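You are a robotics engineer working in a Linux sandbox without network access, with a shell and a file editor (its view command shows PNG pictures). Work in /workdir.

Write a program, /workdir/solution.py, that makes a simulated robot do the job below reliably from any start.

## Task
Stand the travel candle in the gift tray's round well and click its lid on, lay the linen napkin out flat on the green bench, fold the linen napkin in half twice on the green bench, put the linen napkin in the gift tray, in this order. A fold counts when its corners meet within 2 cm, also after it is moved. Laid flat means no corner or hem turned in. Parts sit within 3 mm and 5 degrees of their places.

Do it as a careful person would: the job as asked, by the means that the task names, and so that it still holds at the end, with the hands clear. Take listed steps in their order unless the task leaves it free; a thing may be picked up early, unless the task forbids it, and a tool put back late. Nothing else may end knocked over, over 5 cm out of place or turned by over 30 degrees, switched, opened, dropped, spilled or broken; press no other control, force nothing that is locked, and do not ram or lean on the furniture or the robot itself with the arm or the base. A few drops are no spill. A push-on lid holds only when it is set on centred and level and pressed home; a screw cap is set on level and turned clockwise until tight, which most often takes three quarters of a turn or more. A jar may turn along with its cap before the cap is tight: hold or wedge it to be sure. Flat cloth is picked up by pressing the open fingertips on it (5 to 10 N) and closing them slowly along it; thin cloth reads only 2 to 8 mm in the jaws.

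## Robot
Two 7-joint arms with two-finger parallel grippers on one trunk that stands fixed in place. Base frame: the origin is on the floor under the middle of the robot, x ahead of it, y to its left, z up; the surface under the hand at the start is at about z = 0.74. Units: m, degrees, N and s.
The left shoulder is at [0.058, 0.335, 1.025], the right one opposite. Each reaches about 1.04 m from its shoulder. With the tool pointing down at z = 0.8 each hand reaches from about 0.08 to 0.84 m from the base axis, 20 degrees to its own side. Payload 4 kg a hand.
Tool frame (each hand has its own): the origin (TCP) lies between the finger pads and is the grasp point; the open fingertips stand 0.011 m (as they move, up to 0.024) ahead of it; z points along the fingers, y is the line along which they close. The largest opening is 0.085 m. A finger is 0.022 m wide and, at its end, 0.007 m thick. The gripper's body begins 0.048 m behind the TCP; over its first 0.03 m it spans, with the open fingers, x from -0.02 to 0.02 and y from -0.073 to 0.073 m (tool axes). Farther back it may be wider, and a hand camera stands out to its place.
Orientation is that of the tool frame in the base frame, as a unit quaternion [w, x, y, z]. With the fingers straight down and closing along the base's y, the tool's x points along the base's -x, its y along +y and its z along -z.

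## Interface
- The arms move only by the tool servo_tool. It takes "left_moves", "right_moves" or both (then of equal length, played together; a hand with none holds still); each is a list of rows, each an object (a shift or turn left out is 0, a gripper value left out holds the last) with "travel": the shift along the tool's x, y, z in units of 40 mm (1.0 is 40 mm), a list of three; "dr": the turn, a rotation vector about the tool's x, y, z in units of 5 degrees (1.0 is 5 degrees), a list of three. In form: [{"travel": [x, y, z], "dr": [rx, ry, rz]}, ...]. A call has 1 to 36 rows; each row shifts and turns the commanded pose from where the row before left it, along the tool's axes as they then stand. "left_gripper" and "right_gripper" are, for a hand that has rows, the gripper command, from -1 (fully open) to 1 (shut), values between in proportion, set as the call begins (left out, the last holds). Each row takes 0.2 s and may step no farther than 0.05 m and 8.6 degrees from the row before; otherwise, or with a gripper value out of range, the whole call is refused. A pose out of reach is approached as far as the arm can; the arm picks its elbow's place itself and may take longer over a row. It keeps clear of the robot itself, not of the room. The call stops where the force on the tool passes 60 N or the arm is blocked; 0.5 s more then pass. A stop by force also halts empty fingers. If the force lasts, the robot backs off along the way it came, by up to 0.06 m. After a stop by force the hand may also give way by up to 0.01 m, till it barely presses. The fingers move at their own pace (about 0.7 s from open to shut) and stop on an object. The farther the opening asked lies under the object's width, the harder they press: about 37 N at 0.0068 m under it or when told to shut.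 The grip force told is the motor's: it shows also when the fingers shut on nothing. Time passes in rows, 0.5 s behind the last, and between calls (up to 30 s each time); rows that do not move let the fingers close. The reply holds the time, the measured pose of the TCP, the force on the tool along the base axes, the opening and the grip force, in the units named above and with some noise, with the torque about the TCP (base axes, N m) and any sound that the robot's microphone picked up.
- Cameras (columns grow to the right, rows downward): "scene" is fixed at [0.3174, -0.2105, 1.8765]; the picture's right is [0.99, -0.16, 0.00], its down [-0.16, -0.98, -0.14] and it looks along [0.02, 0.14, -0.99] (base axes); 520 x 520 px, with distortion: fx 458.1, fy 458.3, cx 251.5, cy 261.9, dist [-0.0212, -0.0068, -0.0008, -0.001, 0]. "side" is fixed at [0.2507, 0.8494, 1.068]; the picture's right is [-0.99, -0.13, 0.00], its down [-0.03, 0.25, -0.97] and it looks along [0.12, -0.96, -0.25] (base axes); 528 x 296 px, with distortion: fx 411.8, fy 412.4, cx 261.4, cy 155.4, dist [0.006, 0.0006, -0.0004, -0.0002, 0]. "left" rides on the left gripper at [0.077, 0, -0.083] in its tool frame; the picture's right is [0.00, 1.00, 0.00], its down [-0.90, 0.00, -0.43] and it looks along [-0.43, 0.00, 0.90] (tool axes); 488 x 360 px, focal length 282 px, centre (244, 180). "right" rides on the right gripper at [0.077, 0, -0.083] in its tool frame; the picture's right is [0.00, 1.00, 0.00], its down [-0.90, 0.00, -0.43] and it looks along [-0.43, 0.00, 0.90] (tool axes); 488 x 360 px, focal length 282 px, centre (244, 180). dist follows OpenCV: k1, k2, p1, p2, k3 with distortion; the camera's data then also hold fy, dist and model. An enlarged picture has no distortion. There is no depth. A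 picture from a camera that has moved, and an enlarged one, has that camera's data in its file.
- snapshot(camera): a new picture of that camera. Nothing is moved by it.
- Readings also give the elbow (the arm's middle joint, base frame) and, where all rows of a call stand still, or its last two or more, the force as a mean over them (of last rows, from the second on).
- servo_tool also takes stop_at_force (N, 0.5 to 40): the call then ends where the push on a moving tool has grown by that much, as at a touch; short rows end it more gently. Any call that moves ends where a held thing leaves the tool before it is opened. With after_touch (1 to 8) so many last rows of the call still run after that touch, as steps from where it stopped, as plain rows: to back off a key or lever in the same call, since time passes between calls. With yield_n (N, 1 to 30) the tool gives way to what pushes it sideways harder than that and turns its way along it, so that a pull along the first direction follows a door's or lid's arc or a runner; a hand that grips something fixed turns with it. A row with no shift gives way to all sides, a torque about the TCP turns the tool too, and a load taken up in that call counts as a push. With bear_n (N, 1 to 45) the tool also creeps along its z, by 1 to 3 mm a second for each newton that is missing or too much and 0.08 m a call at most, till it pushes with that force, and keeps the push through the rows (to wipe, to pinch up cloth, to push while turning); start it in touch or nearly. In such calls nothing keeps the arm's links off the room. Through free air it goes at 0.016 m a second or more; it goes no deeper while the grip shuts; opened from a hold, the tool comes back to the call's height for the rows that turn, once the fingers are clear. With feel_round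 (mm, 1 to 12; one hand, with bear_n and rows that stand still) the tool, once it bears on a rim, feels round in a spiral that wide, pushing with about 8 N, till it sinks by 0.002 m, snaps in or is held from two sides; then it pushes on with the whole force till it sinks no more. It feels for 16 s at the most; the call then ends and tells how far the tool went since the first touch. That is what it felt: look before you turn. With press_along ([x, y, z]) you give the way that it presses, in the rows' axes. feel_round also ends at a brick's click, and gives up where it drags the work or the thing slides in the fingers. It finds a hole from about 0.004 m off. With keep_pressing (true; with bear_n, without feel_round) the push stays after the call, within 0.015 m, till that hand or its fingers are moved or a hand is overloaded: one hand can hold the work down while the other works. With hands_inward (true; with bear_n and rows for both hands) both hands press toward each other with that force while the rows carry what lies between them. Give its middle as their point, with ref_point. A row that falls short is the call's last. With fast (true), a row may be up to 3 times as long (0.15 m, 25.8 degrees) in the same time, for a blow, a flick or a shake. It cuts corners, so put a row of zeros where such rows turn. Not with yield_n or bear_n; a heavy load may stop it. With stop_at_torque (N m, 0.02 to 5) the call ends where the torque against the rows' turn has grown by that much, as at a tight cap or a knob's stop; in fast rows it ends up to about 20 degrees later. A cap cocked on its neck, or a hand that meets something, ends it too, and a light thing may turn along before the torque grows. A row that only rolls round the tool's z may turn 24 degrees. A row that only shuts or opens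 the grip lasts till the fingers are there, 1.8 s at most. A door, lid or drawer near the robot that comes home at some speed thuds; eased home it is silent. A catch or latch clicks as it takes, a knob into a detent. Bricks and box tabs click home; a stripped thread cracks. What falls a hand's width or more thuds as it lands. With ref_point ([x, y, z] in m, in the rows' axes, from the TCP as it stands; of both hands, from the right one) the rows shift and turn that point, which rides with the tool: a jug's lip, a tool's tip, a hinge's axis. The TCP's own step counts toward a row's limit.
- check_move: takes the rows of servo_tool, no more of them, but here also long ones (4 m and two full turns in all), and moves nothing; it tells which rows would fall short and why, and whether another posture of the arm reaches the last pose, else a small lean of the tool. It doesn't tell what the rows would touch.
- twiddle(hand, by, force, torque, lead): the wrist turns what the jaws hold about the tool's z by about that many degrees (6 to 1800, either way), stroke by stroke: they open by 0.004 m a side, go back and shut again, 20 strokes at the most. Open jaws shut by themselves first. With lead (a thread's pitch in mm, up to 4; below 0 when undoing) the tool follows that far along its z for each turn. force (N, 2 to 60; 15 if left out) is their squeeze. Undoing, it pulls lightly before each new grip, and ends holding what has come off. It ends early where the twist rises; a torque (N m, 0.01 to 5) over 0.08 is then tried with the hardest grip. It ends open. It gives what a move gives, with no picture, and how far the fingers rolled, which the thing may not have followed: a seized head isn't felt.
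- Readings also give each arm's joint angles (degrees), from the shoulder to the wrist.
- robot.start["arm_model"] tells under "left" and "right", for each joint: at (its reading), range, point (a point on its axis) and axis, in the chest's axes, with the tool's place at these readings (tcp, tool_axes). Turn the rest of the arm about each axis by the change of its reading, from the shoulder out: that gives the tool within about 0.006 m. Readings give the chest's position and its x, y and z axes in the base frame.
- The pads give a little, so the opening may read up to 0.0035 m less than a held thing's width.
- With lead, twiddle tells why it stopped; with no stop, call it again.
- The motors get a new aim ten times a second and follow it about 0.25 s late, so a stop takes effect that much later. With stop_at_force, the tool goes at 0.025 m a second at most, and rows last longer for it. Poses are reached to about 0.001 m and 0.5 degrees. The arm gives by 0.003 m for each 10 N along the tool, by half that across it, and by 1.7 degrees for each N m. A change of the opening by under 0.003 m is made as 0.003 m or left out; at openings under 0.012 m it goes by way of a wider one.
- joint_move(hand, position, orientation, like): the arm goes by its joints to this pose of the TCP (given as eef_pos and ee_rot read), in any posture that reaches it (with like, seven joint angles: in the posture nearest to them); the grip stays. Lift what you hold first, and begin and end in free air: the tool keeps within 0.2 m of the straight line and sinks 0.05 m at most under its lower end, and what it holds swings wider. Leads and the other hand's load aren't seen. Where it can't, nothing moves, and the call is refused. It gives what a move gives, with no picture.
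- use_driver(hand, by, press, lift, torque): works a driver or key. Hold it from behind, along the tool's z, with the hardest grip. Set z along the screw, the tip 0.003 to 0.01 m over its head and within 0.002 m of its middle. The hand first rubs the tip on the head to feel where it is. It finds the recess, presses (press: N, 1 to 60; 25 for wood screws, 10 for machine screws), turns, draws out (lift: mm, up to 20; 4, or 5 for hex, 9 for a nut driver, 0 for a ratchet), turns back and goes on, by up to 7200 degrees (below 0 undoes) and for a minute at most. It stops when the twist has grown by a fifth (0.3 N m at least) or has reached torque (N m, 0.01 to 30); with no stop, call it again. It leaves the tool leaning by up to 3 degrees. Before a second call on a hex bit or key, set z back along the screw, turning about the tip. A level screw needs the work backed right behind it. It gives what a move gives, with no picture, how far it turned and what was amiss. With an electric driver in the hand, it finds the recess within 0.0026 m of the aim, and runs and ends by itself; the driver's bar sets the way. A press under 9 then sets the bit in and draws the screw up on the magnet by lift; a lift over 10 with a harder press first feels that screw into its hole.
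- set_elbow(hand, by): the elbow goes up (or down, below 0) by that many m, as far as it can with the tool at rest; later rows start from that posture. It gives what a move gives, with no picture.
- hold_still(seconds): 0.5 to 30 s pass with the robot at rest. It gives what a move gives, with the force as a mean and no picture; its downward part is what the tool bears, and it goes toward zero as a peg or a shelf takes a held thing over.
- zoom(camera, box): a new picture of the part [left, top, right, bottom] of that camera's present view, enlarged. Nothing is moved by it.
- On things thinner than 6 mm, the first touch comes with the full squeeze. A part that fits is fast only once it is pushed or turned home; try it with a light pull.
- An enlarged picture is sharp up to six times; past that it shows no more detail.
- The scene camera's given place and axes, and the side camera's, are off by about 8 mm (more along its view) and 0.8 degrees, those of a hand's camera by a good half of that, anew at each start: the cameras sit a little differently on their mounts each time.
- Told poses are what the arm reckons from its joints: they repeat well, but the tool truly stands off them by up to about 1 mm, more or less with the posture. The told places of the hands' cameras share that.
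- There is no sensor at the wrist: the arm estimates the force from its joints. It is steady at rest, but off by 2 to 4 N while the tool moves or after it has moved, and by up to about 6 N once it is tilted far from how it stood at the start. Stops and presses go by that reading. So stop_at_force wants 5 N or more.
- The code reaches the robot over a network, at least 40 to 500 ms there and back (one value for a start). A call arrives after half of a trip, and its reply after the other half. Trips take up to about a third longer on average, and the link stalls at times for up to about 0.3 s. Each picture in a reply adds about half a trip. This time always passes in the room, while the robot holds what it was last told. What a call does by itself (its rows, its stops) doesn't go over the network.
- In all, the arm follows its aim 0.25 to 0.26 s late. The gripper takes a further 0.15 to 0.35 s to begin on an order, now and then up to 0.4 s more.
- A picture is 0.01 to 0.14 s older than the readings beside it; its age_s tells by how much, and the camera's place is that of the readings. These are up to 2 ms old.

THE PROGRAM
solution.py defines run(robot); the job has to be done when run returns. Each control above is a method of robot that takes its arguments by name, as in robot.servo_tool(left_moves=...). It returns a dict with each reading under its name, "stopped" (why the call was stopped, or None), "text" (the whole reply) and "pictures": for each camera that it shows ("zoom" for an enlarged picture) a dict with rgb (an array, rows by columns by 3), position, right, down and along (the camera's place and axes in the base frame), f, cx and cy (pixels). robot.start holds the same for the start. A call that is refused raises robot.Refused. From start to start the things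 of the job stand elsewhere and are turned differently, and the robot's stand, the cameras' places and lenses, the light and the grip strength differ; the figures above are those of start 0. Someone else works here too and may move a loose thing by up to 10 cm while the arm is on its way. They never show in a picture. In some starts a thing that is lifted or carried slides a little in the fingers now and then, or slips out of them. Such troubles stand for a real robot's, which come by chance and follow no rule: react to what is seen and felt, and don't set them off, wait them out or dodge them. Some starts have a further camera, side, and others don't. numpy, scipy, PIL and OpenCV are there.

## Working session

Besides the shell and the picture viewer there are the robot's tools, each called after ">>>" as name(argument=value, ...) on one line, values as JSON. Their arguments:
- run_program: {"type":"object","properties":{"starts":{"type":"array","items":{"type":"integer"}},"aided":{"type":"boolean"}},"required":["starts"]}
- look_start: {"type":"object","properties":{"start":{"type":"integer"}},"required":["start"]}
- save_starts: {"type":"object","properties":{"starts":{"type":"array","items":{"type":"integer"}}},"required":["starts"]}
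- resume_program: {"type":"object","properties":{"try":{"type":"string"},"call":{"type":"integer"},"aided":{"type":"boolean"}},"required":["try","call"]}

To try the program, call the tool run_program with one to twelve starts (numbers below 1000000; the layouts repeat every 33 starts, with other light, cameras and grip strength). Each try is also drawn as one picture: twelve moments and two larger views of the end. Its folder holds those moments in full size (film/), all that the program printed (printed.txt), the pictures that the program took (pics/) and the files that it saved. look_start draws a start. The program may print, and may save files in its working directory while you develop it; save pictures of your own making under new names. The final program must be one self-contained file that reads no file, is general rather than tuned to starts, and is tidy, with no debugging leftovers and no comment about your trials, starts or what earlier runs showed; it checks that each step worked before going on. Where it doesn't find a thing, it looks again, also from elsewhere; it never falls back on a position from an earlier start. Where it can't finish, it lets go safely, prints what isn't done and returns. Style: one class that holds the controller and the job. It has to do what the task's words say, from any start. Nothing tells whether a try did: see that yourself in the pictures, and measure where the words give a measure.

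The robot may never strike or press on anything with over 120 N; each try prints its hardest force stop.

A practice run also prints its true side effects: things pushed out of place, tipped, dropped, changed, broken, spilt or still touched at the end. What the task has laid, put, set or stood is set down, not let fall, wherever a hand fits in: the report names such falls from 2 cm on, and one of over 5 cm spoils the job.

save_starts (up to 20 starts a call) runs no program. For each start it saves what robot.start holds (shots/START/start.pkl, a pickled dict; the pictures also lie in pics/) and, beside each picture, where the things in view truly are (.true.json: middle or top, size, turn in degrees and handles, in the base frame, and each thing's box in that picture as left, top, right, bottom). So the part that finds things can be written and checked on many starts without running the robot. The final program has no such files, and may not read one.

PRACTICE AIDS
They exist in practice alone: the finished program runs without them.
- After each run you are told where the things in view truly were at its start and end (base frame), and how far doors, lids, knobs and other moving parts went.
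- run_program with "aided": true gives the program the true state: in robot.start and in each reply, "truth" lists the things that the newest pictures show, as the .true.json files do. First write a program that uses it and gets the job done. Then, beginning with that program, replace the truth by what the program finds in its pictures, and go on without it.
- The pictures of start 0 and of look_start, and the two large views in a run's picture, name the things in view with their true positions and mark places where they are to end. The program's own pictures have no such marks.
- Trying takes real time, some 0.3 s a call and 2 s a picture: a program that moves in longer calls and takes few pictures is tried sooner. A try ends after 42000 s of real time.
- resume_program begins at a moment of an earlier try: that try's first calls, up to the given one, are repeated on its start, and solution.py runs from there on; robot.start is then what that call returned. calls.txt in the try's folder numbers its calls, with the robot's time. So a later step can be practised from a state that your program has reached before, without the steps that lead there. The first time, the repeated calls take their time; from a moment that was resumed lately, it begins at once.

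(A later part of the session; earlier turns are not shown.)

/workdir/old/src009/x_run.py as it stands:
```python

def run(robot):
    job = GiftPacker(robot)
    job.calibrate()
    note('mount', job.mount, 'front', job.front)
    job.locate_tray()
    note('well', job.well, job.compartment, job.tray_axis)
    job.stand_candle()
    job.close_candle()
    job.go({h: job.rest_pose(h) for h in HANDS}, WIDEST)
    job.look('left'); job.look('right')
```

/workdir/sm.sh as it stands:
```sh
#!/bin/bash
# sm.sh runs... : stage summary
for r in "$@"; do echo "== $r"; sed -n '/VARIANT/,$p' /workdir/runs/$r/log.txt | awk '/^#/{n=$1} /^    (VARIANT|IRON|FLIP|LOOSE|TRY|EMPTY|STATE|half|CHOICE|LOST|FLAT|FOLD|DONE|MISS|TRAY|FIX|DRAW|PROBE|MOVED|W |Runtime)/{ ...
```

```bash
cd /workdir && cat src/a_head.py src/c_cloth.py src/x_log.py src/x_run.py
```

```text
"""Packs the gift tray: candle into its well, lid clicked on, napkin spread, folded twice and laid in.

Everything is found with the two hand cameras. A pose is the 6-vector (x, y, z, yaw, lean x, lean y):
at yaw 0 the fingers point down and close along the base's y, with the camera on the robot's side.
"""
import contextlib
import itertools
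import math

import cv2
import numpy as np
from scipy.ndimage import gaussian_filter1d, minimum_filter1d
from scipy.optimize import least_squares
from scipy.spatial import cKDTree
from scipy.spatial.transform import Rotation

HANDS = ('left', 'right')
SIDE = {'left': 1, 'right': -1}
SHOULDER = {'left': np.array([0.058, 0.335, 1.025]), 'right': np.array([0.058, -0.335, 1.025])}
UPPER_ARM, FOREARM, WRIST_TO_TCP = 0.421, 0.314, 0.309
WRIST_NEAREST, WRIST_FARTHEST = 0.25, 0.71
FINGERS_DOWN = np.diag([-1.0, 1.0, -1.0])
# The widest opening, the opening from which cloth is pinched, and how far the fingers reach over a crease.
WIDEST, PINCH, BITE = 0.085, 0.046, 0.03
# Balls that cover fingers, knuckles, camera and wrist: x, y, z in the tool's axes, and the radius.
HAND_BALLS = np.array([[0, 0.025, 0, 0.02], [0, -0.025, 0, 0.02], [0, 0.047, -0.06, 0.025], [0, -0.047, -0.06, 0.025],
                       [0.08, 0.035, -0.1, 0.028], [0.08, -0.035, -0.1, 0.028], [0, 0, -0.11, 0.045],
                       [0, 0, -0.17, 0.047], [0, 0, -0.24, 0.05], [0, 0, -WRIST_TO_TCP, 0.062]])

PATIENCE = 3300  # s after which no new attempt is begun
BENCH = 0.74
BENCH_RIM = 0.014  # from the bench's front edge to its green mat
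FREE_AIR = 0.89  # a height of the TCP that is clear of all things on the bench
CELL = 0.002
NAPKIN_SIDE = 0.338
WHOLE_HEM = 0.145  # half the distance of two hands that hold a whole hem
OPENED = 0.095  # the area from which the napkin is no longer a heap
# By how much the outline of the napkin may be too small, too large and hollow: flat, folded once, folded twice.
SHORTFALL, EXCESS, HOLLOW = (0.006, 0.012, 0.012), (0.009, 0.009, 0.007), (0.013, 0.021, 0.019)
TRAY_SIZE = np.array([0.294, 0.222])
TRAY_TOP, TRAY_FLOOR = 0.764, 0.745
WELL_OFFSET, COMPARTMENT_OFFSET, COMPARTMENT_SIDE = 0.111, -0.033, 0.21
# Round things. radius, far_drop, contrast: the edge that the camera follows; bias: how much too far away
# shading makes it look. width, height: the size. tips: how high over its foot the fingertips take it.
# seat: what it goes on or into. floor, rim, over: the height of its foot when it is seated, when it is
# caught on the seat's rim, and when it is carried over the seat.
ROUND = {
    'candle': {'radius': 0.023, 'far_drop': 0.005, 'contrast': 0.4, 'bias': 0.0008, 'width': 0.049, 'height': 0.040,
               'tips': 0.0225, 'seat': 'well', 'floor': 0.748, 'rim': TRAY_TOP, 'over': 0.78},
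    'lid': {'radius': 0.0257, 'far_drop': 0.0, 'contrast': 0.4, 'bias': -0.0004, 'width': 0.054, 'height': 0.012,
            'tips': 0.0015, 'seat': 'candle', 'floor': 0.778, 'rim': 0.788, 'over': 0.805},
    'well': {'radius': 0.026, 'far_drop': 0.0, 'contrast': 0.25, 'bias': -0.001},
}


# ---------------------------------------------------------------------------------- geometry

def length(v):
    return float(np.linalg.norm(v))


def unit(v):
    return np.asarray(v, float) / max(length(v), 1e-9)


def heading(v):
    return math.degrees(math.atan2(v[1], v[0]))


def wrap(angle):
    return (angle + 180) % 360 - 180


def toward(angle):
    return np.array([math.cos(math.radians(angle)), math.sin(math.radians(angle))])


def turned(v, angle):
    return length(v) * toward(heading(v) + angle)


def pose(xy, z, yaw, lean=(0.0, 0.0)):
    return np.array([xy[0], xy[1], z, yaw, lean[0], lean[1]], float)


def shifted(p, xy=(0.0, 0.0), z=0.0):
    return p + pose(xy, z, 0)


def axes(p):
    """The tool's axes at a pose, as columns."""
    lean = Rotation.from_rotvec([p[5], -p[4], 0.0], degrees=True)
    return (lean * Rotation.from_euler('z', p[3], degrees=True)).as_matrix() @ FINGERS_DOWN


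def reaching(hand, xy, z, yaw, way=None, lean=(0.0, 0.0)):
    """The pose at this place, leaning (outward, or along the way) no more than the arm needs to get there."""
    out = np.append(xy[:2], z) - SHOULDER[hand]
    steps = np.array(sorted(range(-20, 71), key=abs))[:, None]
    leans = lean + steps * (unit(out[:2]) if way is None else math.copysign(1, way @ out[:2]) * way)
    tilt = np.radians(np.linalg.norm(leans, axis=1, keepdims=True))
    fingers = np.hstack([np.radians(leans) * np.sinc(tilt / np.pi), -np.cos(tilt)])
    wrist = np.linalg.norm(out - WRIST_TO_TCP * fingers, axis=1)
    fits = (wrist > WRIST_NEAREST) & (wrist < WRIST_FARTHEST)
    return pose(xy, z, yaw, leans[fits.argmax() if fits.any() else -1])


def lifted(hand, p):
    return p if p[2] >= FREE_AIR else reaching(hand, p, FREE_AIR, p[3], lean=p[4:])


def elbow_up(hand, p):
    """Joint angles near those of the posture with the elbow up and a little out."""
    azimuth = SIDE[hand] * heading(p[:2] - SHOULDER[hand][:2])
    return [-azimuth - 20, 35, -30, 85, 20, 65, wrap(azimuth - SIDE[hand] * p[3] + 180)]


def arm_balls(hand, p):
    """Balls that cover the hand and the forearm at a pose, with the elbow up."""
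    centres = p[:3] + HAND_BALLS[:, :3] @ axes(p).T
    arm = centres[-1] - SHOULDER[hand]
    along = (length(arm) ** 2 + UPPER_ARM ** 2 - FOREARM ** 2) / (2 * length(arm))
    up = unit([0, 0, 1] - unit(arm)[2] * unit(arm)) * math.sqrt(max(UPPER_ARM ** 2 - along ** 2, 0))
    forearm = np.linspace(SHOULDER[hand] + along * unit(arm) + up, centres[-1], 4, endpoint=False)
    return np.column_stack([np.vstack([centres, forearm]), np.append(HAND_BALLS[:, 3], [0.06] * 4)])


def gap(balls, others):
    return (np.linalg.norm(balls[:, None, :3] - others[:, :3], axis=2) - balls[:, 3:] - others[:, 3]).min()


def kept_apart(poses_at, least):
    """The hands' poses, as poses_at gives them for the smallest lean apart that keeps them clear of each other."""
    for splay in least + np.arange(0, 21, 2):
        poses = poses_at(splay)
        if len(poses) < 2 or gap(*(arm_balls(hand, p) for hand, p in poses.items())) > 0.008:
            break
    return poses


def tip_ahead(width):
    """How far the fingertips stand ahead of the TCP at an opening."""
    return float(np.interp(width, [0.0, 0.03, 0.05, 0.06, WIDEST], [0.0245, 0.0235, 0.0205, 0.0185, 0.011]))


def touching(hand, xy, yaw, height=0.0, lean=(0.0, 0.0)):
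    """The pose that puts the shut fingertips at this height over a point of the bench."""
    p = reaching(hand, xy, BENCH + height + tip_ahead(0), yaw, lean=lean)
    tips = axes(p)[:, 2] * tip_ahead(0)
    return pose(xy - tips[:2], BENCH + height - tips[2] + 0.011 * abs(axes(p)[2, 0]), yaw, p[4:])


def pinching(hand, xy, yaw, opening, lean=(0.0, 0.0)):
    """The pose from which both open fingertips, level with each other, come down round a point of the bench."""
    p = reaching(hand, xy, BENCH + tip_ahead(opening), yaw, toward(yaw), lean)
    tool = axes(p)
    tips = tool[:, 2] * (tip_ahead(opening) + 0.006) - 0.011 * np.clip(tool[2, 0] / 0.08, -1, 1) * tool[:, 0]
    return pose(xy - tips[:2], BENCH - tips[2], yaw, p[4:])


def grid(low, high, cell, z):
    x, y = np.meshgrid(np.arange(low[0], high[0], cell), np.arange(low[1], high[1], cell), indexing='ij')
    return np.stack([x, y, np.full_like(x, z)], -1)


def grid_around(middle, span, cell, z):
    return grid(np.asarray(middle[:2]) - span, np.asarray(middle[:2]) + span + cell / 2, cell, z)


# ---------------------------------------------------------------------- finding the napkin

def cross(a, b):
    return a[..., 0] * b[..., 1] - a[..., 1] * b[..., 0]


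def trace(mask, points):
    """A mask's outline, counterclockwise, with a point every millimetre."""
    cells = max(cv2.findContours(mask.astype(np.uint8), cv2.RETR_EXTERNAL, cv2.CHAIN_APPROX_NONE)[0], key=len)[:, 0]
    line = gaussian_filter1d(points[cells[:, 1], cells[:, 0], :2], 1.2, axis=0, mode='wrap')
    line = line if cross(line, np.roll(line, -1, 0)).sum() > 0 else line[::-1]
    line = np.vstack([line, line[0]])
    run = np.append(0, np.cumsum(np.linalg.norm(np.diff(line, axis=0), axis=1)))
    return np.column_stack([np.interp(np.arange(0, run[-1], 0.001), run, c) for c in line.T])


def find_napkin(views, points, free):
    """The napkin on the free points: its outline, where that is red, and whether all of it shows; or None."""
    bare, covered = bench_map(views, points)
    cell, covered = points[1, 0, 0] - points[0, 0, 0], covered & free
    linen = np.any([sample(v, v['clear'] & (v['warm'] > 0.2) & (np.abs(v['blue'] - 0.02) < 0.08), points) > 0.5
                    for v in views], 0)
    red = np.any([sample(v, v['clear'] & (v['warm'] > 0.55), points) > 0.5 for v in views], 0)
    parts = [b for b in blobs(shrink(covered, 4)) if (b & linen).sum() > max(0.4 * b.sum(), 0.004 / cell ** 2)
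             and (b & red).sum() > 0.004 * b.sum()]
    if not parts:
        return None
    mask = grow(parts[0], 9) & grow(shrink(covered, 2), 3) & covered
    outline = trace(mask, points)
    return {'outline': outline, 'red': cKDTree(points[red & mask][:, :2]).query(outline)[0] < 0.006,
            'whole': bare[grow(mask, 3) & ~mask].mean() > 0.97}


def find_newcomer(before, after, points):
    """The outline of what has come into the tray between two views of it, or None."""
    change = np.abs(sample(after, after['warm'], points) - sample(before, before['warm'], points)) > 0.05
    parts = blobs(shrink(grow(change & (sample(after, after['clear'], points) > 0.99), 2), 10))
    return trace(grow(parts[0], 12) & shrink(grow(change, 3), 3), points) if parts else None


def inner_angles(outline, reach):
    back, ahead = np.roll(outline, reach, 0) - outline, np.roll(outline, -reach, 0) - outline
    return np.degrees(np.arctan2(cross(ahead, back), (ahead * back).sum(1))) % 360


def vertex(outline, k, reach=30):
    """The outline at its point k: the place, the way inward, and how much it looks like a corner of the napkin."""
    sides = [np.take(outline, k + way * np.arange(6, reach + 6), 0, mode='wrap') for way in (1, -1)]
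    middles, ways = [s.mean(0) for s in sides], [unit(s[-10:].mean(0) - s[:10].mean(0)) for s in sides]
    tip = middles[0] + ways[0] * cross(middles[1] - middles[0], ways[1]) / max(cross(*ways), 0.2)
    bent = max(np.abs(cross(s - m, w)).max() for s, m, w in zip(sides, middles, ways))
    blunt = np.linalg.norm(outline - tip, axis=1).min()
    angle = heading([ways[0] @ ways[1], cross(*ways)]) % 360
    return {'index': k, 'at': tip if blunt < 0.006 else outline[k], 'inward': toward(heading(ways[0]) + angle / 2),
            'angle': angle,
            'square': 1 / (1 + ((angle - 90) / (15 if angle > 90 else 30)) ** 2 + ((blunt + 2 * bent) / 0.007) ** 2)}


def vertices(outline):
    angles = inner_angles(outline, 30)
    return [vertex(outline, k) for k in np.flatnonzero((angles < 150) & (angles == minimum_filter1d(angles, 30, mode='wrap')))]


def ranked_pairs(napkin, trailing, weights):
    """Pairs of points that likely lie on one hem, at best at its corners: (score, first, next), the best first.

    trailing tells for each point of the outline how far it lies behind the edge that was last held: what hung
    lowest is a true corner or hem, while the held edge may be a mere fold. weights tell how much that counts
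    for the point that trails less and for the one that trails more. In a heap, a red stripe marks a hem; once
    the napkin is open, a puckered hem comes first, to be stretched.
    """
    outline = napkin['outline']
    jutting, notches = vertices(outline), np.clip(inner_angles(outline, 20) - 190, 0, None)
    opened = area(outline) > OPENED
    plain = [dict(vertex(outline, k), square=0.0) for k in range(0, len(outline), 25)]
    pairs = []
    for a, b in itertools.chain(itertools.permutations(jutting, 2), itertools.product(jutting, plain),
                                itertools.product(plain, jutting)):
        between = (a['index'] + np.arange((b['index'] - a['index']) % len(outline))) % len(outline)
        span, way, run = length(b['at'] - a['at']), unit(b['at'] - a['at']), len(between) / 1000
        if span < 0.17 or run > 0.45:
            continue
        straight = 1 / (1 + (np.abs(cross(outline[between] - a['at'], way)).max() / 0.02) ** 2)
        fitting = 1 / (1 + ((span - np.clip(span, 0.3, 0.34)) / 0.015) ** 2)
        limit = min(0.21 + 0.2 * straight, NAPKIN_SIDE + 0.013)
        behind = np.sort(np.clip(trailing[[a['index'], b['index']]], 0, 0.25))
        puckered = notches[between].max() > 55 and behind[1] > 0.06
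        score = (1.4 * max(a['square'], b['square']) + 0.7 * min(a['square'], b['square']) + straight * (0.3 + fitting)
                 + 3 * min(run, limit) - 6 * max(run - limit, 0) - notches[between].sum() / 2500 + behind @ weights
                 + (2.5 * puckered if opened else 0.8 * napkin['red'][between].mean()))
        pairs.append((score, a, b))
    return sorted(pairs, key=lambda pair: -pair[0])


def inside(outline, points):
    """How far each point lies inside the outline."""
    distance, k = cKDTree(outline).query(points)
    along = np.roll(outline, -3, 0) - np.roll(outline, 3, 0)
    return distance * np.sign(cross(along[k], points - outline[k]))


def pinch_spot(outline, point, closing, opening):
    """The place nearest to a point at which both fingertips stand on the cloth, and how far off that is."""
    spots = grid_around(point, 0.06, CELL, 0)[..., :2].reshape(-1, 2)
    margin = np.minimum(*(inside(outline, spots + s * (opening / 2 + 0.0035) * closing) for s in (1, -1)))
    off = np.linalg.norm(spots - point, axis=1) + 5 * np.clip(0.007 - margin, 0, None)
    return spots[off.argmin()], off.min()


def frame(outline):
    """The corners of the smallest rectangle round the outline, counterclockwise from the near left one."""
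    box = cv2.boxPoints(cv2.minAreaRect((outline * 1000).astype(np.float32))).astype(float) / 1000
    return np.array(sorted(box, key=lambda c: (heading(c - box.mean(0)) - 90) % 360))


def sides(box):
    """The rectangle's short and long side."""
    return np.sort(np.linalg.norm(box[:2] - box[1:3], axis=1))


def hollow(outline):
    """How far the outline stays behind the rectangle round it, at the worst place."""
    box = frame(outline)
    rim = np.linspace(box, np.roll(box, -1, 0), 40).reshape(-1, 1, 2)
    return np.linalg.norm(rim - outline, axis=2).min(1).max()


def square_rim(outline):
    """Points along each side of the square that the whole napkin could fill, in the order of the frame."""
    box = frame(outline)
    for k in (1, 3):
        lack = NAPKIN_SIDE - length(box[k] - box[0])
        if lack > 0.012:
            box = box + lack * np.outer(np.sign((box - box.mean(0)) @ (box[k] - box[0])), unit(box[k] - box[0]))
    return np.linspace(box, np.roll(box, -1, 0), 40, axis=1)


def flaws(outline):
    """Where the outline stays behind the whole napkin's square: (point of the square, point of the outline)."""
    rim = square_rim(outline).reshape(-1, 2)
    lacks, nearest = cKDTree(outline).query(rim)
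    found = []
    while lacks.max() > 0.0085:
        k = lacks.argmax()
        found.append((rim[k], outline[nearest[k]]))
        lacks[np.linalg.norm(rim - rim[k], axis=1) < 0.06] = 0
    return found


def area(outline):
    return cross(outline, np.roll(outline, -1, 0)).sum() / 2


def is_folded(outline, folds):
    """Whether the outline is that of the napkin neatly folded so many times; 0 for the napkin laid flat."""
    off = sides(frame(outline)) - NAPKIN_SIDE / np.array([[1, 1], [2, 1], [2, 2]][folds])
    return off.min() > -SHORTFALL[folds] and off.max() < EXCESS[folds] and hollow(outline) < HOLLOW[folds]




PATIENCE = 1500
REPEAT_UNTIL = 950


class Logged(GiftPacker):
    def report(self, tag, outline, *more):
        t = self.robot.thing('linen napkin')
        c = np.array(t['own_corners']) if t else np.zeros((4, 3))
        g = [length(c[i] - c[j]) for i, j in itertools.combinations(range(4), 2)]
        note(tag, np.round(sides(frame(outline)) * 1e3).astype(int), 'h%.0f' % (hollow(outline) * 1e3), 'a%.3f' % area(outline),
             t and t['lies_open'], t and 'top%.0f' % (t['top_z'] * 1e3 - 740),
             np.array([v * 1e3 for v in g if v < 0.15 and t and t['lies_open'] < 0.56]).round().astype(int), *more)

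    def see_napkin(self):
        found = super().see_napkin()
        note('SEE')
        self.report('STATE', found['outline'])
        return found

    def squeeze(self, hands):
        super().squeeze(hands)
        note('W', *('%.1f/%.0f' % (self.width(h) * 1e3, self.now[h + '_grasp_force']) for h in hands))

    def pinch(self, grips, opening=PINCH, force=8):
        got = super().pinch(grips, opening, force)
        if not got:
            note('EMPTY')
        elif force > 8:
            self.look('right')
        return got

    def choose_grips(self, *a):
        c = super().choose_grips(*a)
        d = c[0]['left'] - c[0]['right'] if len(c[0]) > 1 else (0, 1)
        note('CHOICE', 0, 0, '(%d,%s,%.0f)' % (c[1], 'FT'[bool(c[2])], heading(d)))
        return c

    def trail_out(self, *a):
        half = super().trail_out(*a)
        note('LOST') if half is None else note('half', half)
        return half

    def draw(self, outline, side):
        note('DRAW', side)
        super().draw(outline, side)

    def iron(self, outline):
        note('IRON', 'x', len(flaws(outline)))
        super().iron(outline)

    def spread_napkin(self, napkin):
        outline = super().spread_napkin(napkin)
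        note('FLAT ')
        return outline

    def fold_again(self, outline, force):
        note('FOLD2', force)
        super().fold_again(outline, force)

    def scoop(self, *a):
        got = super().scoop(*a)
        self.look('right')
        note('W scoop', got)
        return got

    def unscoop(self, out):
        self.look('right')
        super().unscoop(out)

    def unfold(self, *a):
        note('FIX unfold')
        return super().unfold(*a)

    def is_packed(self, outline):
        good = super().is_packed(outline)
        self.report('TRAY', outline, good, np.abs(outline - self.within_tray(outline)).max(), self.now['time_s'])
        view = self.look('right')
        uv = project(view, np.column_stack([frame(outline), np.full(4, 0.75)]))
        lo, hi = np.clip(uv.min(0) - 8, 0, None), np.minimum(uv.max(0) + 8, (488, 360))
        with contextlib.suppress(self.robot.Refused):
            self.robot.zoom(camera='right', box=[int(v) for v in (*lo, *hi)])
        return good and self.now['time_s'] > REPEAT_UNTIL

    def pack_napkin(self):
        self.robot.parts = False
        note('mount', self.mount, 'front', self.front)
        note('lid at 0 well', self.well)
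        note('VARIANT', self.front, 'tray', self.tray, self.tray_axis)
        super().pack_napkin()


def run(robot):
    Logged(robot).run()


def run(robot):
    GiftPacker(robot).run()
```

```bash
cd /workdir && cat sm2.sh lg.sh st.py pk.py; ls runs | grep 021; for r in runs/021_*; do echo "== $r"; ./sm2.sh $(basename $r) | grep -n -A3 FOLD2 | cut -c1-200; done
```

```text
#!/bin/bash
for r in "$@"; do ./sm.sh $r | sed -e 's/ a0\.[0-9]*//; s/IRON [a-z]* /I/g; s/W [0-9./ ]* W /W /; s/half /H/g; s/LOOSE [0-9] FOLDS/L&/; s/LLOOSE/L/; s/ FOLDS / F/' | cut -c1-${C:-135}; done
#!/bin/bash
# lg.sh run from to : compact log
sed -e 's/ nap \[\[.*top [0-9.]*//' -e 's/servo_tool //' -e "s/'//g" -e 's/_moves//g' -e 's/the force on the tool changed by as much as was asked.*/FORCE/' /workdir/runs/$1/log.txt | awk -v a=${2:-0} -v b=${3:-9999} '/^#/{n=substr($1,2)+0} n>=a && n<=b' | cut -c1-${4:-210}
from cv import *
# st.py cols width runs... : all napkin looks of the runs
def groups(run,C):
    out=[]
    for word in ('SEE','TAIL'):
        for n in mark(run,word):
            ks=[k for k in range(n,max(n-6,0),-1) if C[k][0]=='snapshot' and C[k][1]['camera'] in HANDS][:2 if word=='SEE' else 1]
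            out.append(ks[::-1])
    return sorted(out)
if __name__=='__main__':
    items=[]
    for a in sys.argv[3:]:
        run,_,sl=a.partition(':'); C=load(run); G=groups(run,C)
        if sl: G=eval('G['+sl.replace('-',':',1).replace('m','-')+']')
        items+=[draw(run,C,g) for g in G]
    sheet(items,int(sys.argv[1]),int(sys.argv[2]))
import sys
from cv import *
from st import groups
# pk.py cols w run:from:to  -- all hand snapshots between two call numbers
items=[]
for a in sys.argv[3:]:
    run,lo,hi=a.split(':')[:3]; C=load(run); G=groups(run,C); see={k for g in G for k in g}
    for k in range(int(lo),min(int(hi)+1,len(C))):
        if C[k][0]=='snapshot' and C[k][1]['camera'] in HANDS:
            if k in see:
                g=[g for g in G if g[0]==k]
                if g: t,im=draw(run,C,g[0],marks=lambda *a:''); items.append((t,cv2.copyMakeBorder(cv2.resize(im,(360,360)),0,0,64,64,0)))
                continue
            h=C[k][1]['camera']; b=C[k][2]
            im=pic(C,k)['rgb']; im=np.clip(im*(230/np.percentile(im,99.5)),0,255).astype(np.uint8)
            items.append((f"{run.split('start')[1]}#{k} {h[0]}",im))
sheet(items,int(sys.argv[1]),int(sys.argv[2]))
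021_start32
021_start67
021_start68
021_start70
021_start73
021_start78
021_start83
021_start84
021_start89
021_start90
021_start94
021_start96
== runs/021_start32
9: #205 [171,341] h8 .51 top7 [3,5] FOLD2 20 W 2.5/38 4.7/10 
10- #226 [181,212] h44 .28 top24 [32,123,127,9] FIX unfold W 1.4/43 H0 
11- #245 [187,428] h121 .45 top24 [99] C (0,T,113) W 2.9/37 1.4/43 H.1089 
12- #267 [259,275] h45 .52 top45 C (-1,T,90) W 2.2/40 4.3/12 H.1134 
--
16: #342 [174,336] h9 .5 top15 [17,1] FOLD2 20 W 2.2/43 4.7/12 
17- #364 [225,234] h86 .35 top43 [23,11] FIX unfold W 2.5/42 H0 
18- #385 [147,304] h37 .33 top54 [28,21] C (0,T,150) W 2.2/42 3.2/28 H.1121 
19- #407 [204,296] h103 .36 top37 [14,133,123] C (0,F,40) W 3.6/10 2.2/43 H.1177 
--
35: #645 [171,340] h14 .5 top14 [6,4] FOLD2 20 W 6.5/7 2.2/28 
36- #666 [195,210] h46 .3 top24 [13,111,69,98,57,44] FIX unfold W 1.4/43 H0 
37- #685 [191,409] h123 .41 top38 [111] 
== runs/021_start67
16: #391 [172,339] h8 .52 top7 [7,7] FOLD2 20 EMPTY 
17: #400 [171,339] h8 .52 top7 [7,7] FOLD2 12 EMPTY 
18- #409 [172,339] h8 .52 top7 [7,7] C (1,F,91) W 2.0/45 2.0/44 H.1607 
19- #431 [169,341] h9 .52 top18 [62,63] C (-1,T,90) W 2.0/45 2.0/45 H.1584 
20- #453 [336,340] h23 .97 top17 DRAW 2 
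--
22: #481 [171,342] h7 .51 top9 [4,8] FOLD2 20 EMPTY 
23: #490 [171,342] h8 .51 top9 [4,8] FOLD2 12 EMPTY 
24- #499 [171,342] h6 .51 top9 [4,8] C (1,F,90) W 2.3/45 2.0/45 H.1604 
25- #521 [166,342] h16 .5 top15 [13,6] C (-1,T,91) W 2.0/44 3.2/21 H.1509 
26- #545 [207,343] h64 .52 top30 [41] C (1,T,77) W 2.3/45 2.0/45 H.1385 
== runs/021_start68
10: #227 [174,342] h8 .52 top9 [4,7] FOLD2 20 W 3.2/9 2.0/15 
11- #248 [210,234] h66 .33 top31 [136,142,4,9,138,144] FIX unfold W 2.0/28 H0 
12- #267 [150,308] h55 .34 top51 [44,13] C (0,F,-3) W 4.0/11 8.4/13 H.1303 
13- #287 [131,305] h61 .28 top59 [49,52] C (0,F,93) W 2.0/28 4.0/22 H.1054 
--
19: #402 [172,343] h10 .52 top9 [5,6] FOLD2 20 W 2.0/28 2.0/16 
20- #426 [208,246] h85 .34 top37 [15,119] FIX unfold W 2.4/28 H0 
21- #445 [280,336] h166 .57 top34 C (-1,T,118) W 2.0/28 2.0/28 H.1558 
22- #467 [335,341] h25 .98 top19 DRAW 2 
--
25: #512 [173,341] h10 .51 top11 [3,4] FOLD2 20 W 2.4/28 3.2/10 
26- #531 [174,180] h20 .26 top23 [12,18,6,6,10,16] FIX unfold W 2.0/28 H0 
27- #552 [152,310] h43 .37 top38 [97,150,26] C (0,F,12) W 8.4/28 2.0/21 H.144 
28- #574 [262,276] h73 .47 top45 [39] C (-1,T,68) W 2.0/27 2.0/21 H.0832 
== runs/021_start70
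9: #222 [173,339] h7 .53 top8 [3,4] FOLD2 20 W 5.9/8 5.3/8 
10- #241 [172,196] h31 .26 top28 [14,36,42,35,38,7] FIX unfold W 1.9/44 H0 
11- #262 [150,248] h76 .25 top56 [67,68,17] C (0,T,58) W 12.1/33 .9/44 H.1187 
12- #282 [170,218] h66 .22 top53 [51,76,125,30] C (0,F,62) W 3.1/14 1.5/25 H.158 
--
31: #633 [172,343] h7 .52 top8 [10,4] FOLD2 20 W 1.9/44 1.9/44 
32- #652 [218,232] h68 .32 top43 [50,148,113,60] FIX unfold W 1.5/44 H0 
33- #671 [175,394] h89 .41 top33 [141] 
== runs/021_start73
23: #491 [172,338] h6 .52 top7 [7,6] FOLD2 20 W 3.5/12 2.9/11 
24- #511 [164,173] h8 .25 top24 [4,10,53,8,57,59] W scoop True 
25- #537 TRAY [169,169] h11 .25 top28 [4,9,42,9,46,46] True .0 1281.6 
== runs/021_start78
9: #215 [172,339] h7 .52 top10 [4,2] FOLD2 20 W 1.6/9 2.4/7 
10- #239 [218,230] h64 .33 top24 [142,130,136,110,117,8] FIX unfold W 2.0/33 H0 
11- #258 [230,375] h148 .51 top30 [125,60] C (-1,T,50) W 3.2/11 2.0/32 H.0844 
12- #283 [256,324] h57 .65 top35 C (1,F,2) W 2.0/16 2.0/33 H.1565 
--
15: #336 [174,339] h10 .5 top10 [4,9] FOLD2 20 W 6.0/10 3.6/32 
16- #355 [172,174] h9 .26 top13 [11,12,9,3,5,8] W scoop True 
17- #383 TRAY [170,172] h27 .26 top19 [6,5,9,1,9,9] False .0 931.7 FIX unfold W 2.0/33 H0 
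18- #403 [221,357] h120 .52 top32 [110,121,109] C (-1,T,127) W 2.0/33 2.8/30 H.0894 
== runs/021_start83
7: #181 [171,341] h9 .51 top10 [7,5] FOLD2 20 W 6.5/9 1.9/39 
8- #202 [226,227] h69 .34 top33 [28,16] FIX unfold W 1.5/40 H0 
9- #221 [145,415] h52 .4 top31 [100] C (0,T,161) W 1.9/40 .0/32 EMPTY 
10- #236 [151,435] h58 .42 top31 [110] C (0,F,174) W 2.8/40 1.9/39 H.1317 
== runs/021_start84
10: #239 [175,342] h8 .5 top11 [4,3] FOLD2 20 W 2.9/27 1.9/28 
11- #259 [200,219] h53 .31 top31 [107,104,1,4,106,103] FIX unfold W 1.9/28 H0 
12- #278 [174,364] h105 .38 top31 [115] C (0,T,147) W 1.9/14 2.4/27 H.0938 
13- #300 [143,327] h91 .26 top57 [78,117] C (0,F,55) W 3.2/28 4.3/27 H.1476 
== runs/021_start89
9: #214 [172,338] h8 .5 top8 [2,2] FOLD2 20 W 3.6/11 6.8/9 
10- #235 [171,171] h8 .26 top19 [7,5,17,7,25,19] W scoop True 
11- #261 TRAY [169,170] h9 .27 top21 [5,4,5,5,10,7] True .0 694.7 FIX unfold W 1.6/34 H0 
12- #281 [139,387] h64 .38 top35 [133,55] C (0,T,153) W 2.0/34 2.0/34 H.088 
--
18: #390 [175,338] h11 .51 top13 [1,7] FOLD2 20 W 8.0/10 2.4/34 
19- #409 [175,175] h20 .26 top27 [13,19,18,10,18,22] FIX unfold W 2.0/34 H0 
20- #428 [255,373] h162 .55 top34 [25] C (-1,T,126) W 2.0/34 2.0/34 H.1044 
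21- #451 [321,333] h82 .82 top22 C (1,F,-178) W 2.0/34 2.0/18 H.1647 
--
24: #504 [173,340] h7 .51 top8 [5,5] FOLD2 20 W 7.2/8 3.6/34 
25- #523 [174,177] h11 .27 top20 [12,14,13,13,15,5] FIX unfold W 2.0/34 H0 
26- #542 [144,281] h52 .31 top39 [16,53] C (0,F,4) W 2.4/19 2.0/33 H.1193 
27- #564 [205,283] h72 .37 top57 [65] 
== runs/021_start90
8: #192 [175,337] h7 .51 top10 [5,5] FOLD2 20 W 7.3/9 2.3/20 
9- #210 [171,171] h8 .26 top20 [6,2,6,4,12,8] W scoop True 
10- #238 TRAY [169,171] h10 .26 top21 [6,4,11,1,16,15] True .0 511.4 FIX unfold W 2.1/18 H0 
11- #260 [238,375] h140 .57 top34 C (-1,T,124) W 2.1/20 2.3/19 H.1038 
--
16: #363 [174,335] h7 .52 top15 [5,4] FOLD2 20 W 3.6/20 2.1/20 
17- #387 [219,261] h96 .38 top36 [87,16] C (0,F,103) W 2.1/20 2.9/20 H.1327 
18- #406 [120,312] h54 .26 top43 [95,23] C (0,F,88) W 3.9/6 3.1/20 H.1566 
19- #432 [220,293] h95 .34 top38 [42] C (0,F,28) W 2.3/18 2.1/20 H.1232 
--
24: #524 [173,336] h7 .49 top8 [5,4] FOLD2 20 W 2.9/20 3.1/20 
25- #544 [202,215] h55 .31 top27 [95,120,9,26,91,116] FIX unfold W 2.1/20 H0 
26- #563 [167,400] h68 .4 top35 [125,86] C (0,T,158) W 2.1/5 2.1/20 H.1159 
27- #585 [259,275] h77 .5 top36 C (-1,T,104) W 2.1/20 9.1/13 H.1001 
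--
31: #665 [172,339] h10 .51 top16 [10,15] FOLD2 20 W 3.1/8 2.3/5 
32- #689 [203,228] h60 .33 top33 [11,122,122,128,128,14] FIX unfold W 2.1/12 H0 
33- #710 [178,386] h100 .41 top28 [131] 
== runs/021_start94
9: #287 [173,341] h10 .51 top10 [3,4] FOLD2 20 EMPTY 
10: #296 [174,341] h9 .51 top10 [3,4] FOLD2 12 EMPTY 
11- #305 [173,341] h10 .51 top10 [3,4] C (1,F,91) W 2.6/20 2.0/25 H.1623 
12- #329 [186,342] h35 .48 top30 [69,78] C (-1,T,85) W 2.0/26 2.3/6 H.2146 
13- #356 [194,414] h123 .44 top45 [18] C (0,F,62) W 2.6/16 2.3/13 H.0828 
== runs/021_start96
9: #201 [172,342] h7 .52 top7 [4,5] FOLD2 20 W 4.0/25 4.0/10 
10- #222 [227,259] h103 .38 top24 [7,79] FIX unfold W 2.1/25 H0 
11- #241 [147,364] h82 .31 top36 [144,85] C (0,T,133) W 2.5/26 2.5/26 H.0771 
12- #261 [240,288] h59 .5 top35 [61] C (1,F,-174) W 2.1/26 2.9/26 H.1059 
--
17: #359 [174,340] h10 .51 top10 [6,3] FOLD2 20 W 7.6/12 2.1/26 
18- #378 [211,213] h50 .32 top26 [45,127,97,87,62,32] FIX unfold W 1.5/26 H0 
19- #397 [267,321] h177 .46 top31 [98] C (0,T,117) W 2.5/26 2.1/26 H.1179 
20- #418 [274,276] h29 .62 top29 C (-1,T,96) W 2.1/26 2.9/11 H.1267 
--
29: #618 [173,339] h7 .5 top8 [8,3] FOLD2 20 W 3.2/9 2.1/15 
30- #642 [208,222] h60 .32 top36 [6,129,136,125,131,10] FIX unfold W 2.1/26 H0 
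31- #663 [188,393] h88 .43 top33 
```

```bash
cd /workdir && python pk.py 4 400 021_start32:206:226 021_start32:343:364 021_start68:228:248 021_start68:403:426 021_start78:216:239 021_start83:182:202 021_start90:193:210 021_start89:215:235 && ./lg.sh 021_start32 205 226 220
```

```text
#205 snapshot {camera: right} real 1
    SEE
    STATE [171, 341] h8 a0.056 0.51 top7 [3, 5]
    FOLD2 20
#206 joint_move {hand: left, position: [0.536, 0.021, 0.89], orientation: [0.001, 0.988, 0.008, -0.156], like: [13.243, 35.0, -30.0, 85.0, 20.0, 65.0, -34.182]} real 8 t=448.1 | l [0.5371, 0.0214, 0.8893] F[0.6, 0.4, -0.
#207 joint_move {hand: right, position: [0.404, 0.019, 0.89], orientation: [-0.0, 1.0, 0.008, 0.026], like: [25.654, 35.0, -30.0, 85.0, 20.0, 65.0, -44.715]} real 6 t=452.1 | r [0.4044, 0.0189, 0.8894] F[1.4, -1.3, 0.7] 
#208 {left: 2, right: 2, left_gripper: -0.082, right_gripper: -0.082} real 3 t=453.9 | l [0.5355, 0.0219, 0.81] F[0.8, 0.5, -1.7] w0.0464 g0.1 | r [0.4045, 0.0195, 0.8077] F[-0.5, 2.0, 0.4] w0.0464 g0.0
#209 {left: 2, right: 2} real 2 t=455.0 | l [0.5362, 0.0207, 0.7747] F[-0.1, 0.7, -1.5] w0.0464 g0.1 | r [0.4045, 0.0201, 0.7737] F[-0.2, -0.4, 1.1] w0.0464 g0.0
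#210 {left: 2, right: 2} real 3 t=456.1 | l [0.5372, 0.0218, 0.7699] F[0.6, 1.7, -0.2] w0.0464 g0.0 | r [0.4046, 0.0189, 0.7673] F[-1.3, -0.2, 1.0] w0.0464 g0.1
#211 {left: 6, right: 6, bear_n: 20} real 11 t=458.0 | l [0.5348, 0.0214, 0.7644] F[0.8, 2.9, 21.5] w0.0472 g3.9 | r [0.4053, 0.0199, 0.7629] F[-2.2, -1.3, 20.7] w0.0475 g4.7
#212 {left: 2, right: 2, bear_n: 20, left_gripper: 0.882, right_gripper: 0.882} real 23 t=460.7 | l [0.5352, 0.0216, 0.7667] F[-0.1, 4.3, 19.4] w0.0047 g6.5 | r [0.4081, 0.0216, 0.7658] F[0.7, -2.0, 19.1] w0.0047 g10.3
#213 {left: 1, right: 1, left_gripper: 1.0, right_gripper: 1.0} real 50 t=466.4 | l [0.5352, 0.0216, 0.7667] F[0.1, 4.5, 18.8] w0.0047 g6.4 | r [0.4081, 0.0216, 0.7658] F[0.6, -1.9, 19.0] w0.0047 g9.9
#214 {left: 1, left_gripper: 0.819} real 58 t=473.0 | l [0.5347, 0.0209, 0.7679] F[0.8, 0.4, -1.1] w0.0068 g0.0
#215 {left: 1, left_gripper: 1.0} real 10 t=474.3 | l [0.5353, 0.0214, 0.7679] F[0.6, 0.6, -1.7] w0.0025 g37.6
    W 2.5/38 4.7/10
#216 snapshot {camera: right} real 2
#217 {left: 8, right: 8} real 22 t=477.1 | l [0.488, 0.022, 0.9316] F[0.6, -0.1, -0.8] w0.0025 g37.7 | r [0.3654, 0.02, 0.9356] F[0.8, -0.2, -1.3] w0.0022 g43.3
#218 {left: 16, right: 16} real 34 t=481.2 | l [0.194, 0.0814, 0.949] F[0.8, 1.0, -2.4] w0.0025 g37.4 | r [0.194, -0.0405, 0.9489] F[-1.0, -0.8, -0.5] w0.0022 g42.8
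#219 {left: 20, right: 20} real 41 t=486.0 | l [0.4543, 0.0822, 0.7702] F[0.3, -0.4, 1.3] w0.0025 g38.1 | r [0.4534, -0.0403, 0.7701] F[0.8, 1.3, 1.3] w0.0022 g42.6
#220 {left: 5, right: 5, left_gripper: 0.176, right_gripper: 0.176} real 13 t=487.8 | l [0.4863, 0.0812, 0.7695] F[1.0, 0.0, -0.3] w0.0356 g0.1 | r [0.4863, -0.0412, 0.7691] F[-1.4, 1.1, 0.0] w0.0349 g0.1
#221 {left: 3, right: 3} real 7 t=489.9 | l [0.4865, 0.0813, 0.889] F[1.7, 0.2, -1.0] w0.0353 g0.0 | r [0.4862, -0.0411, 0.8902] F[0.7, 0.6, -0.3] w0.0349 g0.1
#222 joint_move {hand: left, position: [0.393, 0.15, 1.06], orientation: [0.0, 0.737, 0.676, 0.0], like: [8.945, 35.0, -30.0, 85.0, 20.0, 65.0, -113.945]} real 7 t=494.0 | l [0.3929, 0.15, 1.0592] F[0.7, -0.7, -0.8] w0.0
#223 joint_move {hand: right, position: [0.393, -0.11, 1.06], orientation: [0.0, 0.737, -0.676, 0.0], like: [13.927, 35.0, -30.0, 85.0, 20.0, 65.0, -118.927]} real 17 t=504.1 | r [0.3926, -0.1102, 1.0599] F[0.1, 0.1, -0.
#224 {left: 1, right: 1, left_gripper: -1.0, right_gripper: -1.0} real 3 t=505.5 | l [0.3918, 0.1502, 1.0601] F[1.1, -0.8, -1.0] w0.0853 g0.1 | r [0.3925, -0.1101, 1.06] F[0.8, 1.0, -0.5] w0.0853 g0.0
#225 snapshot {camera: left} real 1
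#226 snapshot {camera: right} real 1
    SEE
    STATE [181, 212] h44 a0.031 0.28 top24 [32, 123, 127, 9]
    FIX unfold
```

View /workdir/v/m.png

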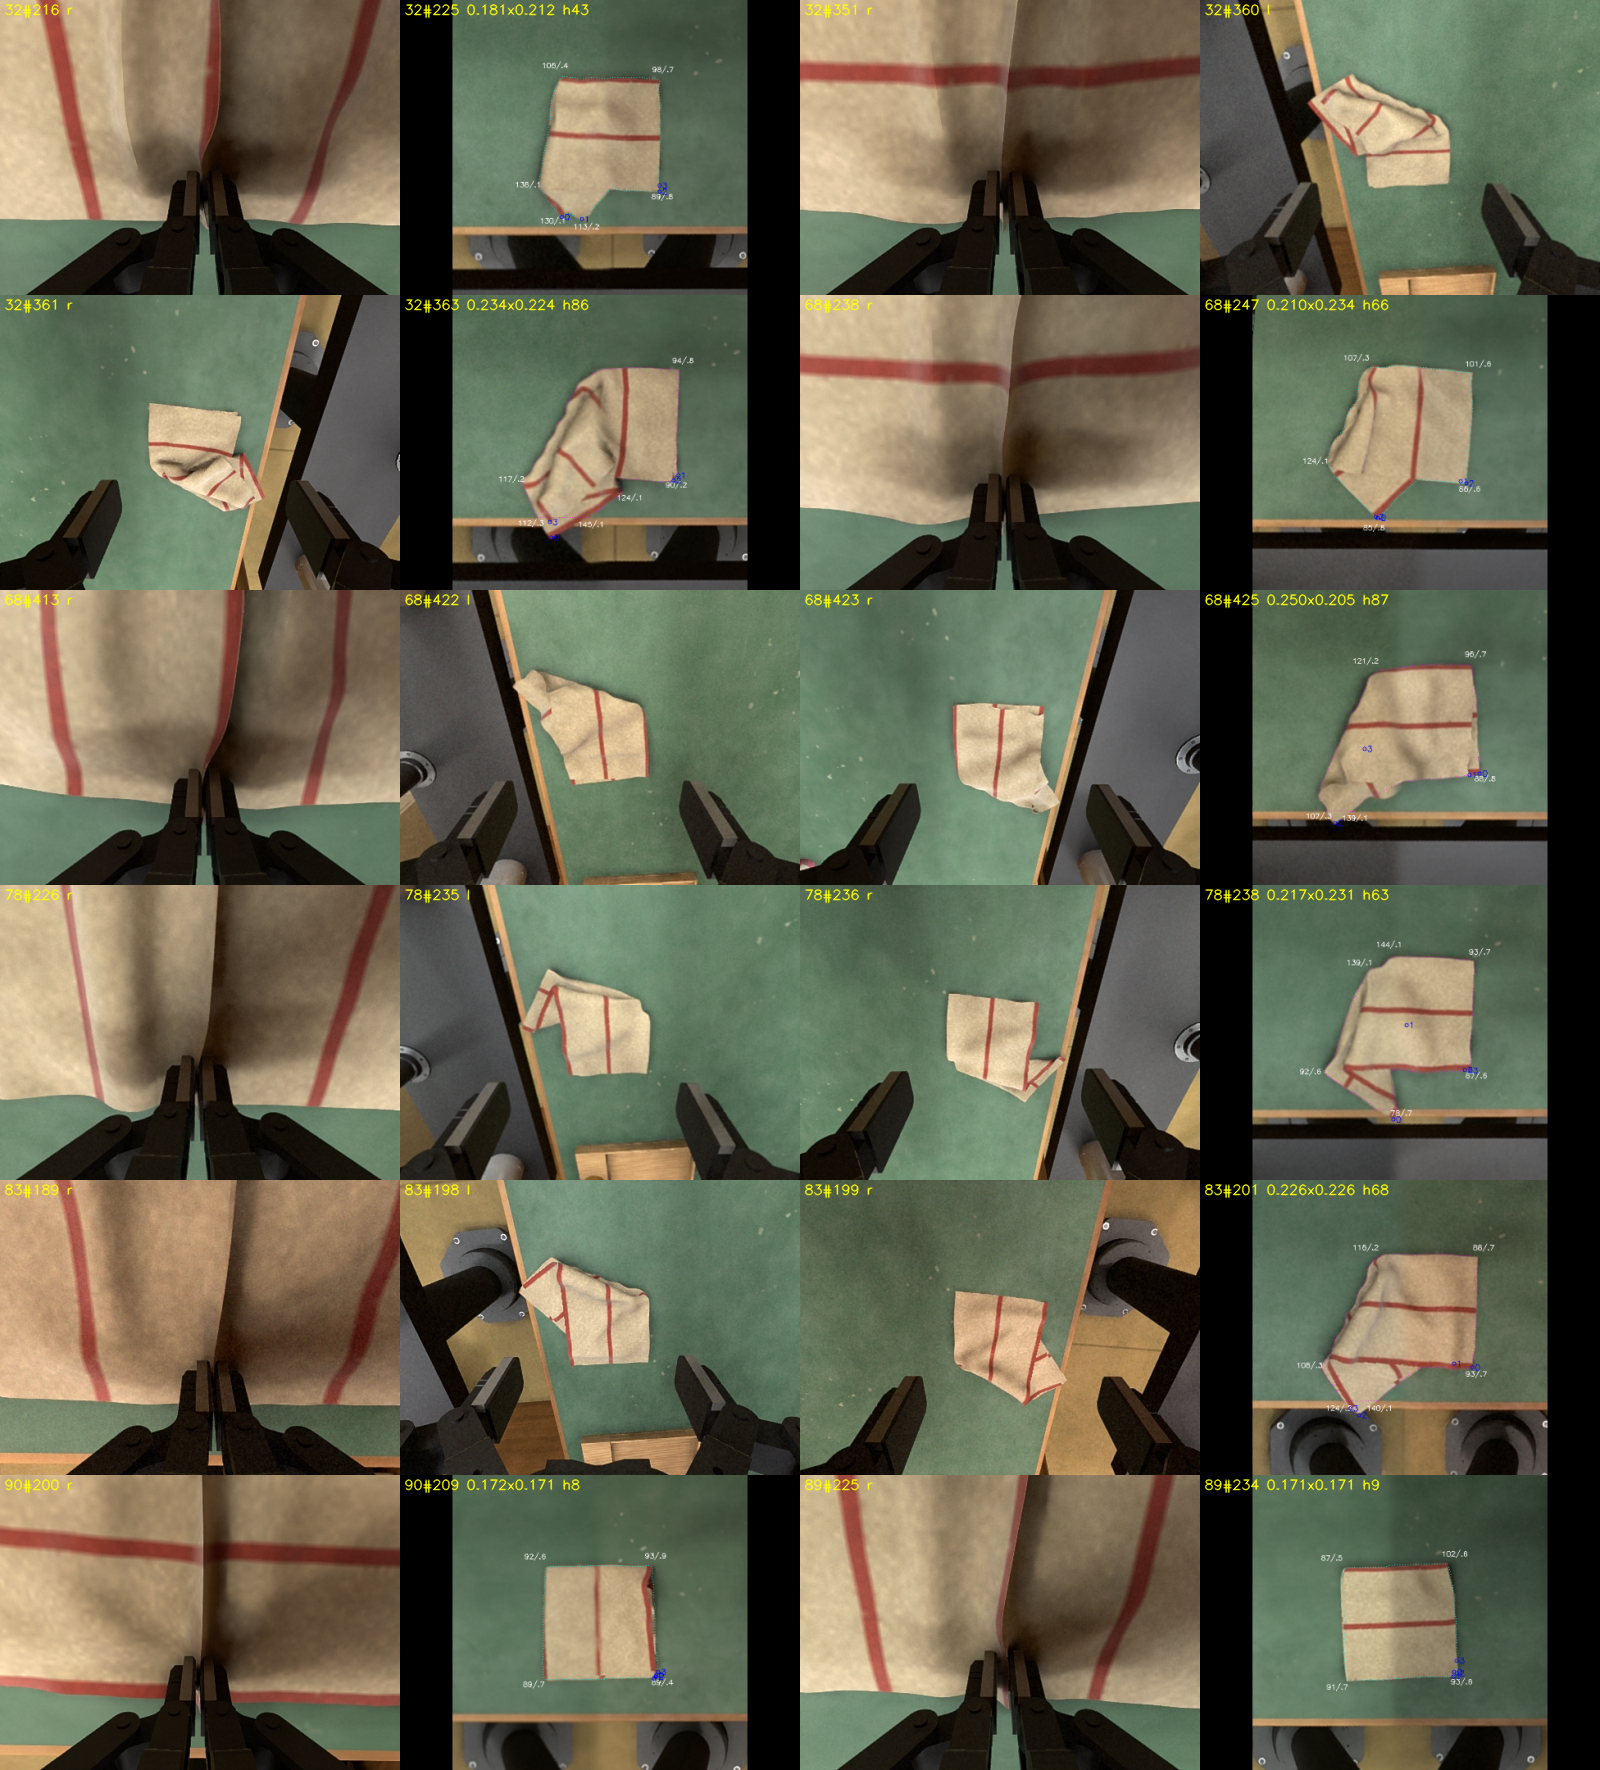

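```bash
cd /workdir && cat an17.py; python an17.py 2>&1 | head -120
```

```text
# two-layer pinch trials: corners' places along the hem from the hem hand (bottom-, top-, bottom+, top+)
import re,glob,sys,numpy as np,ast,pickle
rows=[]
for f in sorted(sum([glob.glob(f'runs/{a}*/log.txt') for a in sys.argv[1:]],[])):
    cur=None; last=None; pos={}
    for l in open(f):
        if l.startswith('#'): n=int(l.split()[0][1:])
        m=re.search(r'nap (\[\[.*?\]\]) open',l)
        if m: last=np.array(ast.literal_eval(m[1]))
        for h,p in re.findall(r'\| ([lr]) (\[.*?\]) F',l): pos[h]=np.array(ast.literal_eval(p))
        m=re.match(r'\s+STATE \[(\d+), (\d+)\]',l)
        if m and int(m[1])>325: o=np.lexsort((-last[:,0],np.sign(last[:,1]-last[:,1].mean()))); k=0
        if l.startswith('    TRY') and 'final' not in l: cur=dict(run=f[5:16],n=n,v=tuple(l.split()[1:5]),aside=float(l.split()[5]),c0=last[o],W=[],k=k); k+=1
        if cur is None: continue
        if l.startswith('    W '): cur['W'].append(l.split()[-1])
        if 'PINCHED' in l: cur['c1']=last[o]; cur['p']=dict(pos)
        if 'LIFTED' in l: cur['c2']=last[o]; cur['n2']=n; cur['W'].append(l.split()[-1]); rows.append(cur); cur=None
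pickle.dump(rows,open('trials.pkl','wb'))
for r in sorted(rows,key=lambda r:(r['v'],r['k'])):
    v=(r['p']['l']-r['p']['r'])[:2]; v/=np.linalg.norm(v); u=np.array([-v[1],v[0]])
    d=lambda c:' '.join('%3d'%x for x in np.abs((c-r['p']['r'])[:,:2]@u*1e3))
    g=lambda c:'%2d %2d'%(np.linalg.norm(c[0]-c[1])*1e3,np.linalg.norm(c[2]-c[3])*1e3)
    print(r['run'][9:],'%3d k%d'%(r['n'],r['k']),*r['v'],'|',d(r['c0']),'|',d(r['c1']),'|',d(r['c2']),'|',g(r['c1']),g(r['c2']),r['W'][-1])
```

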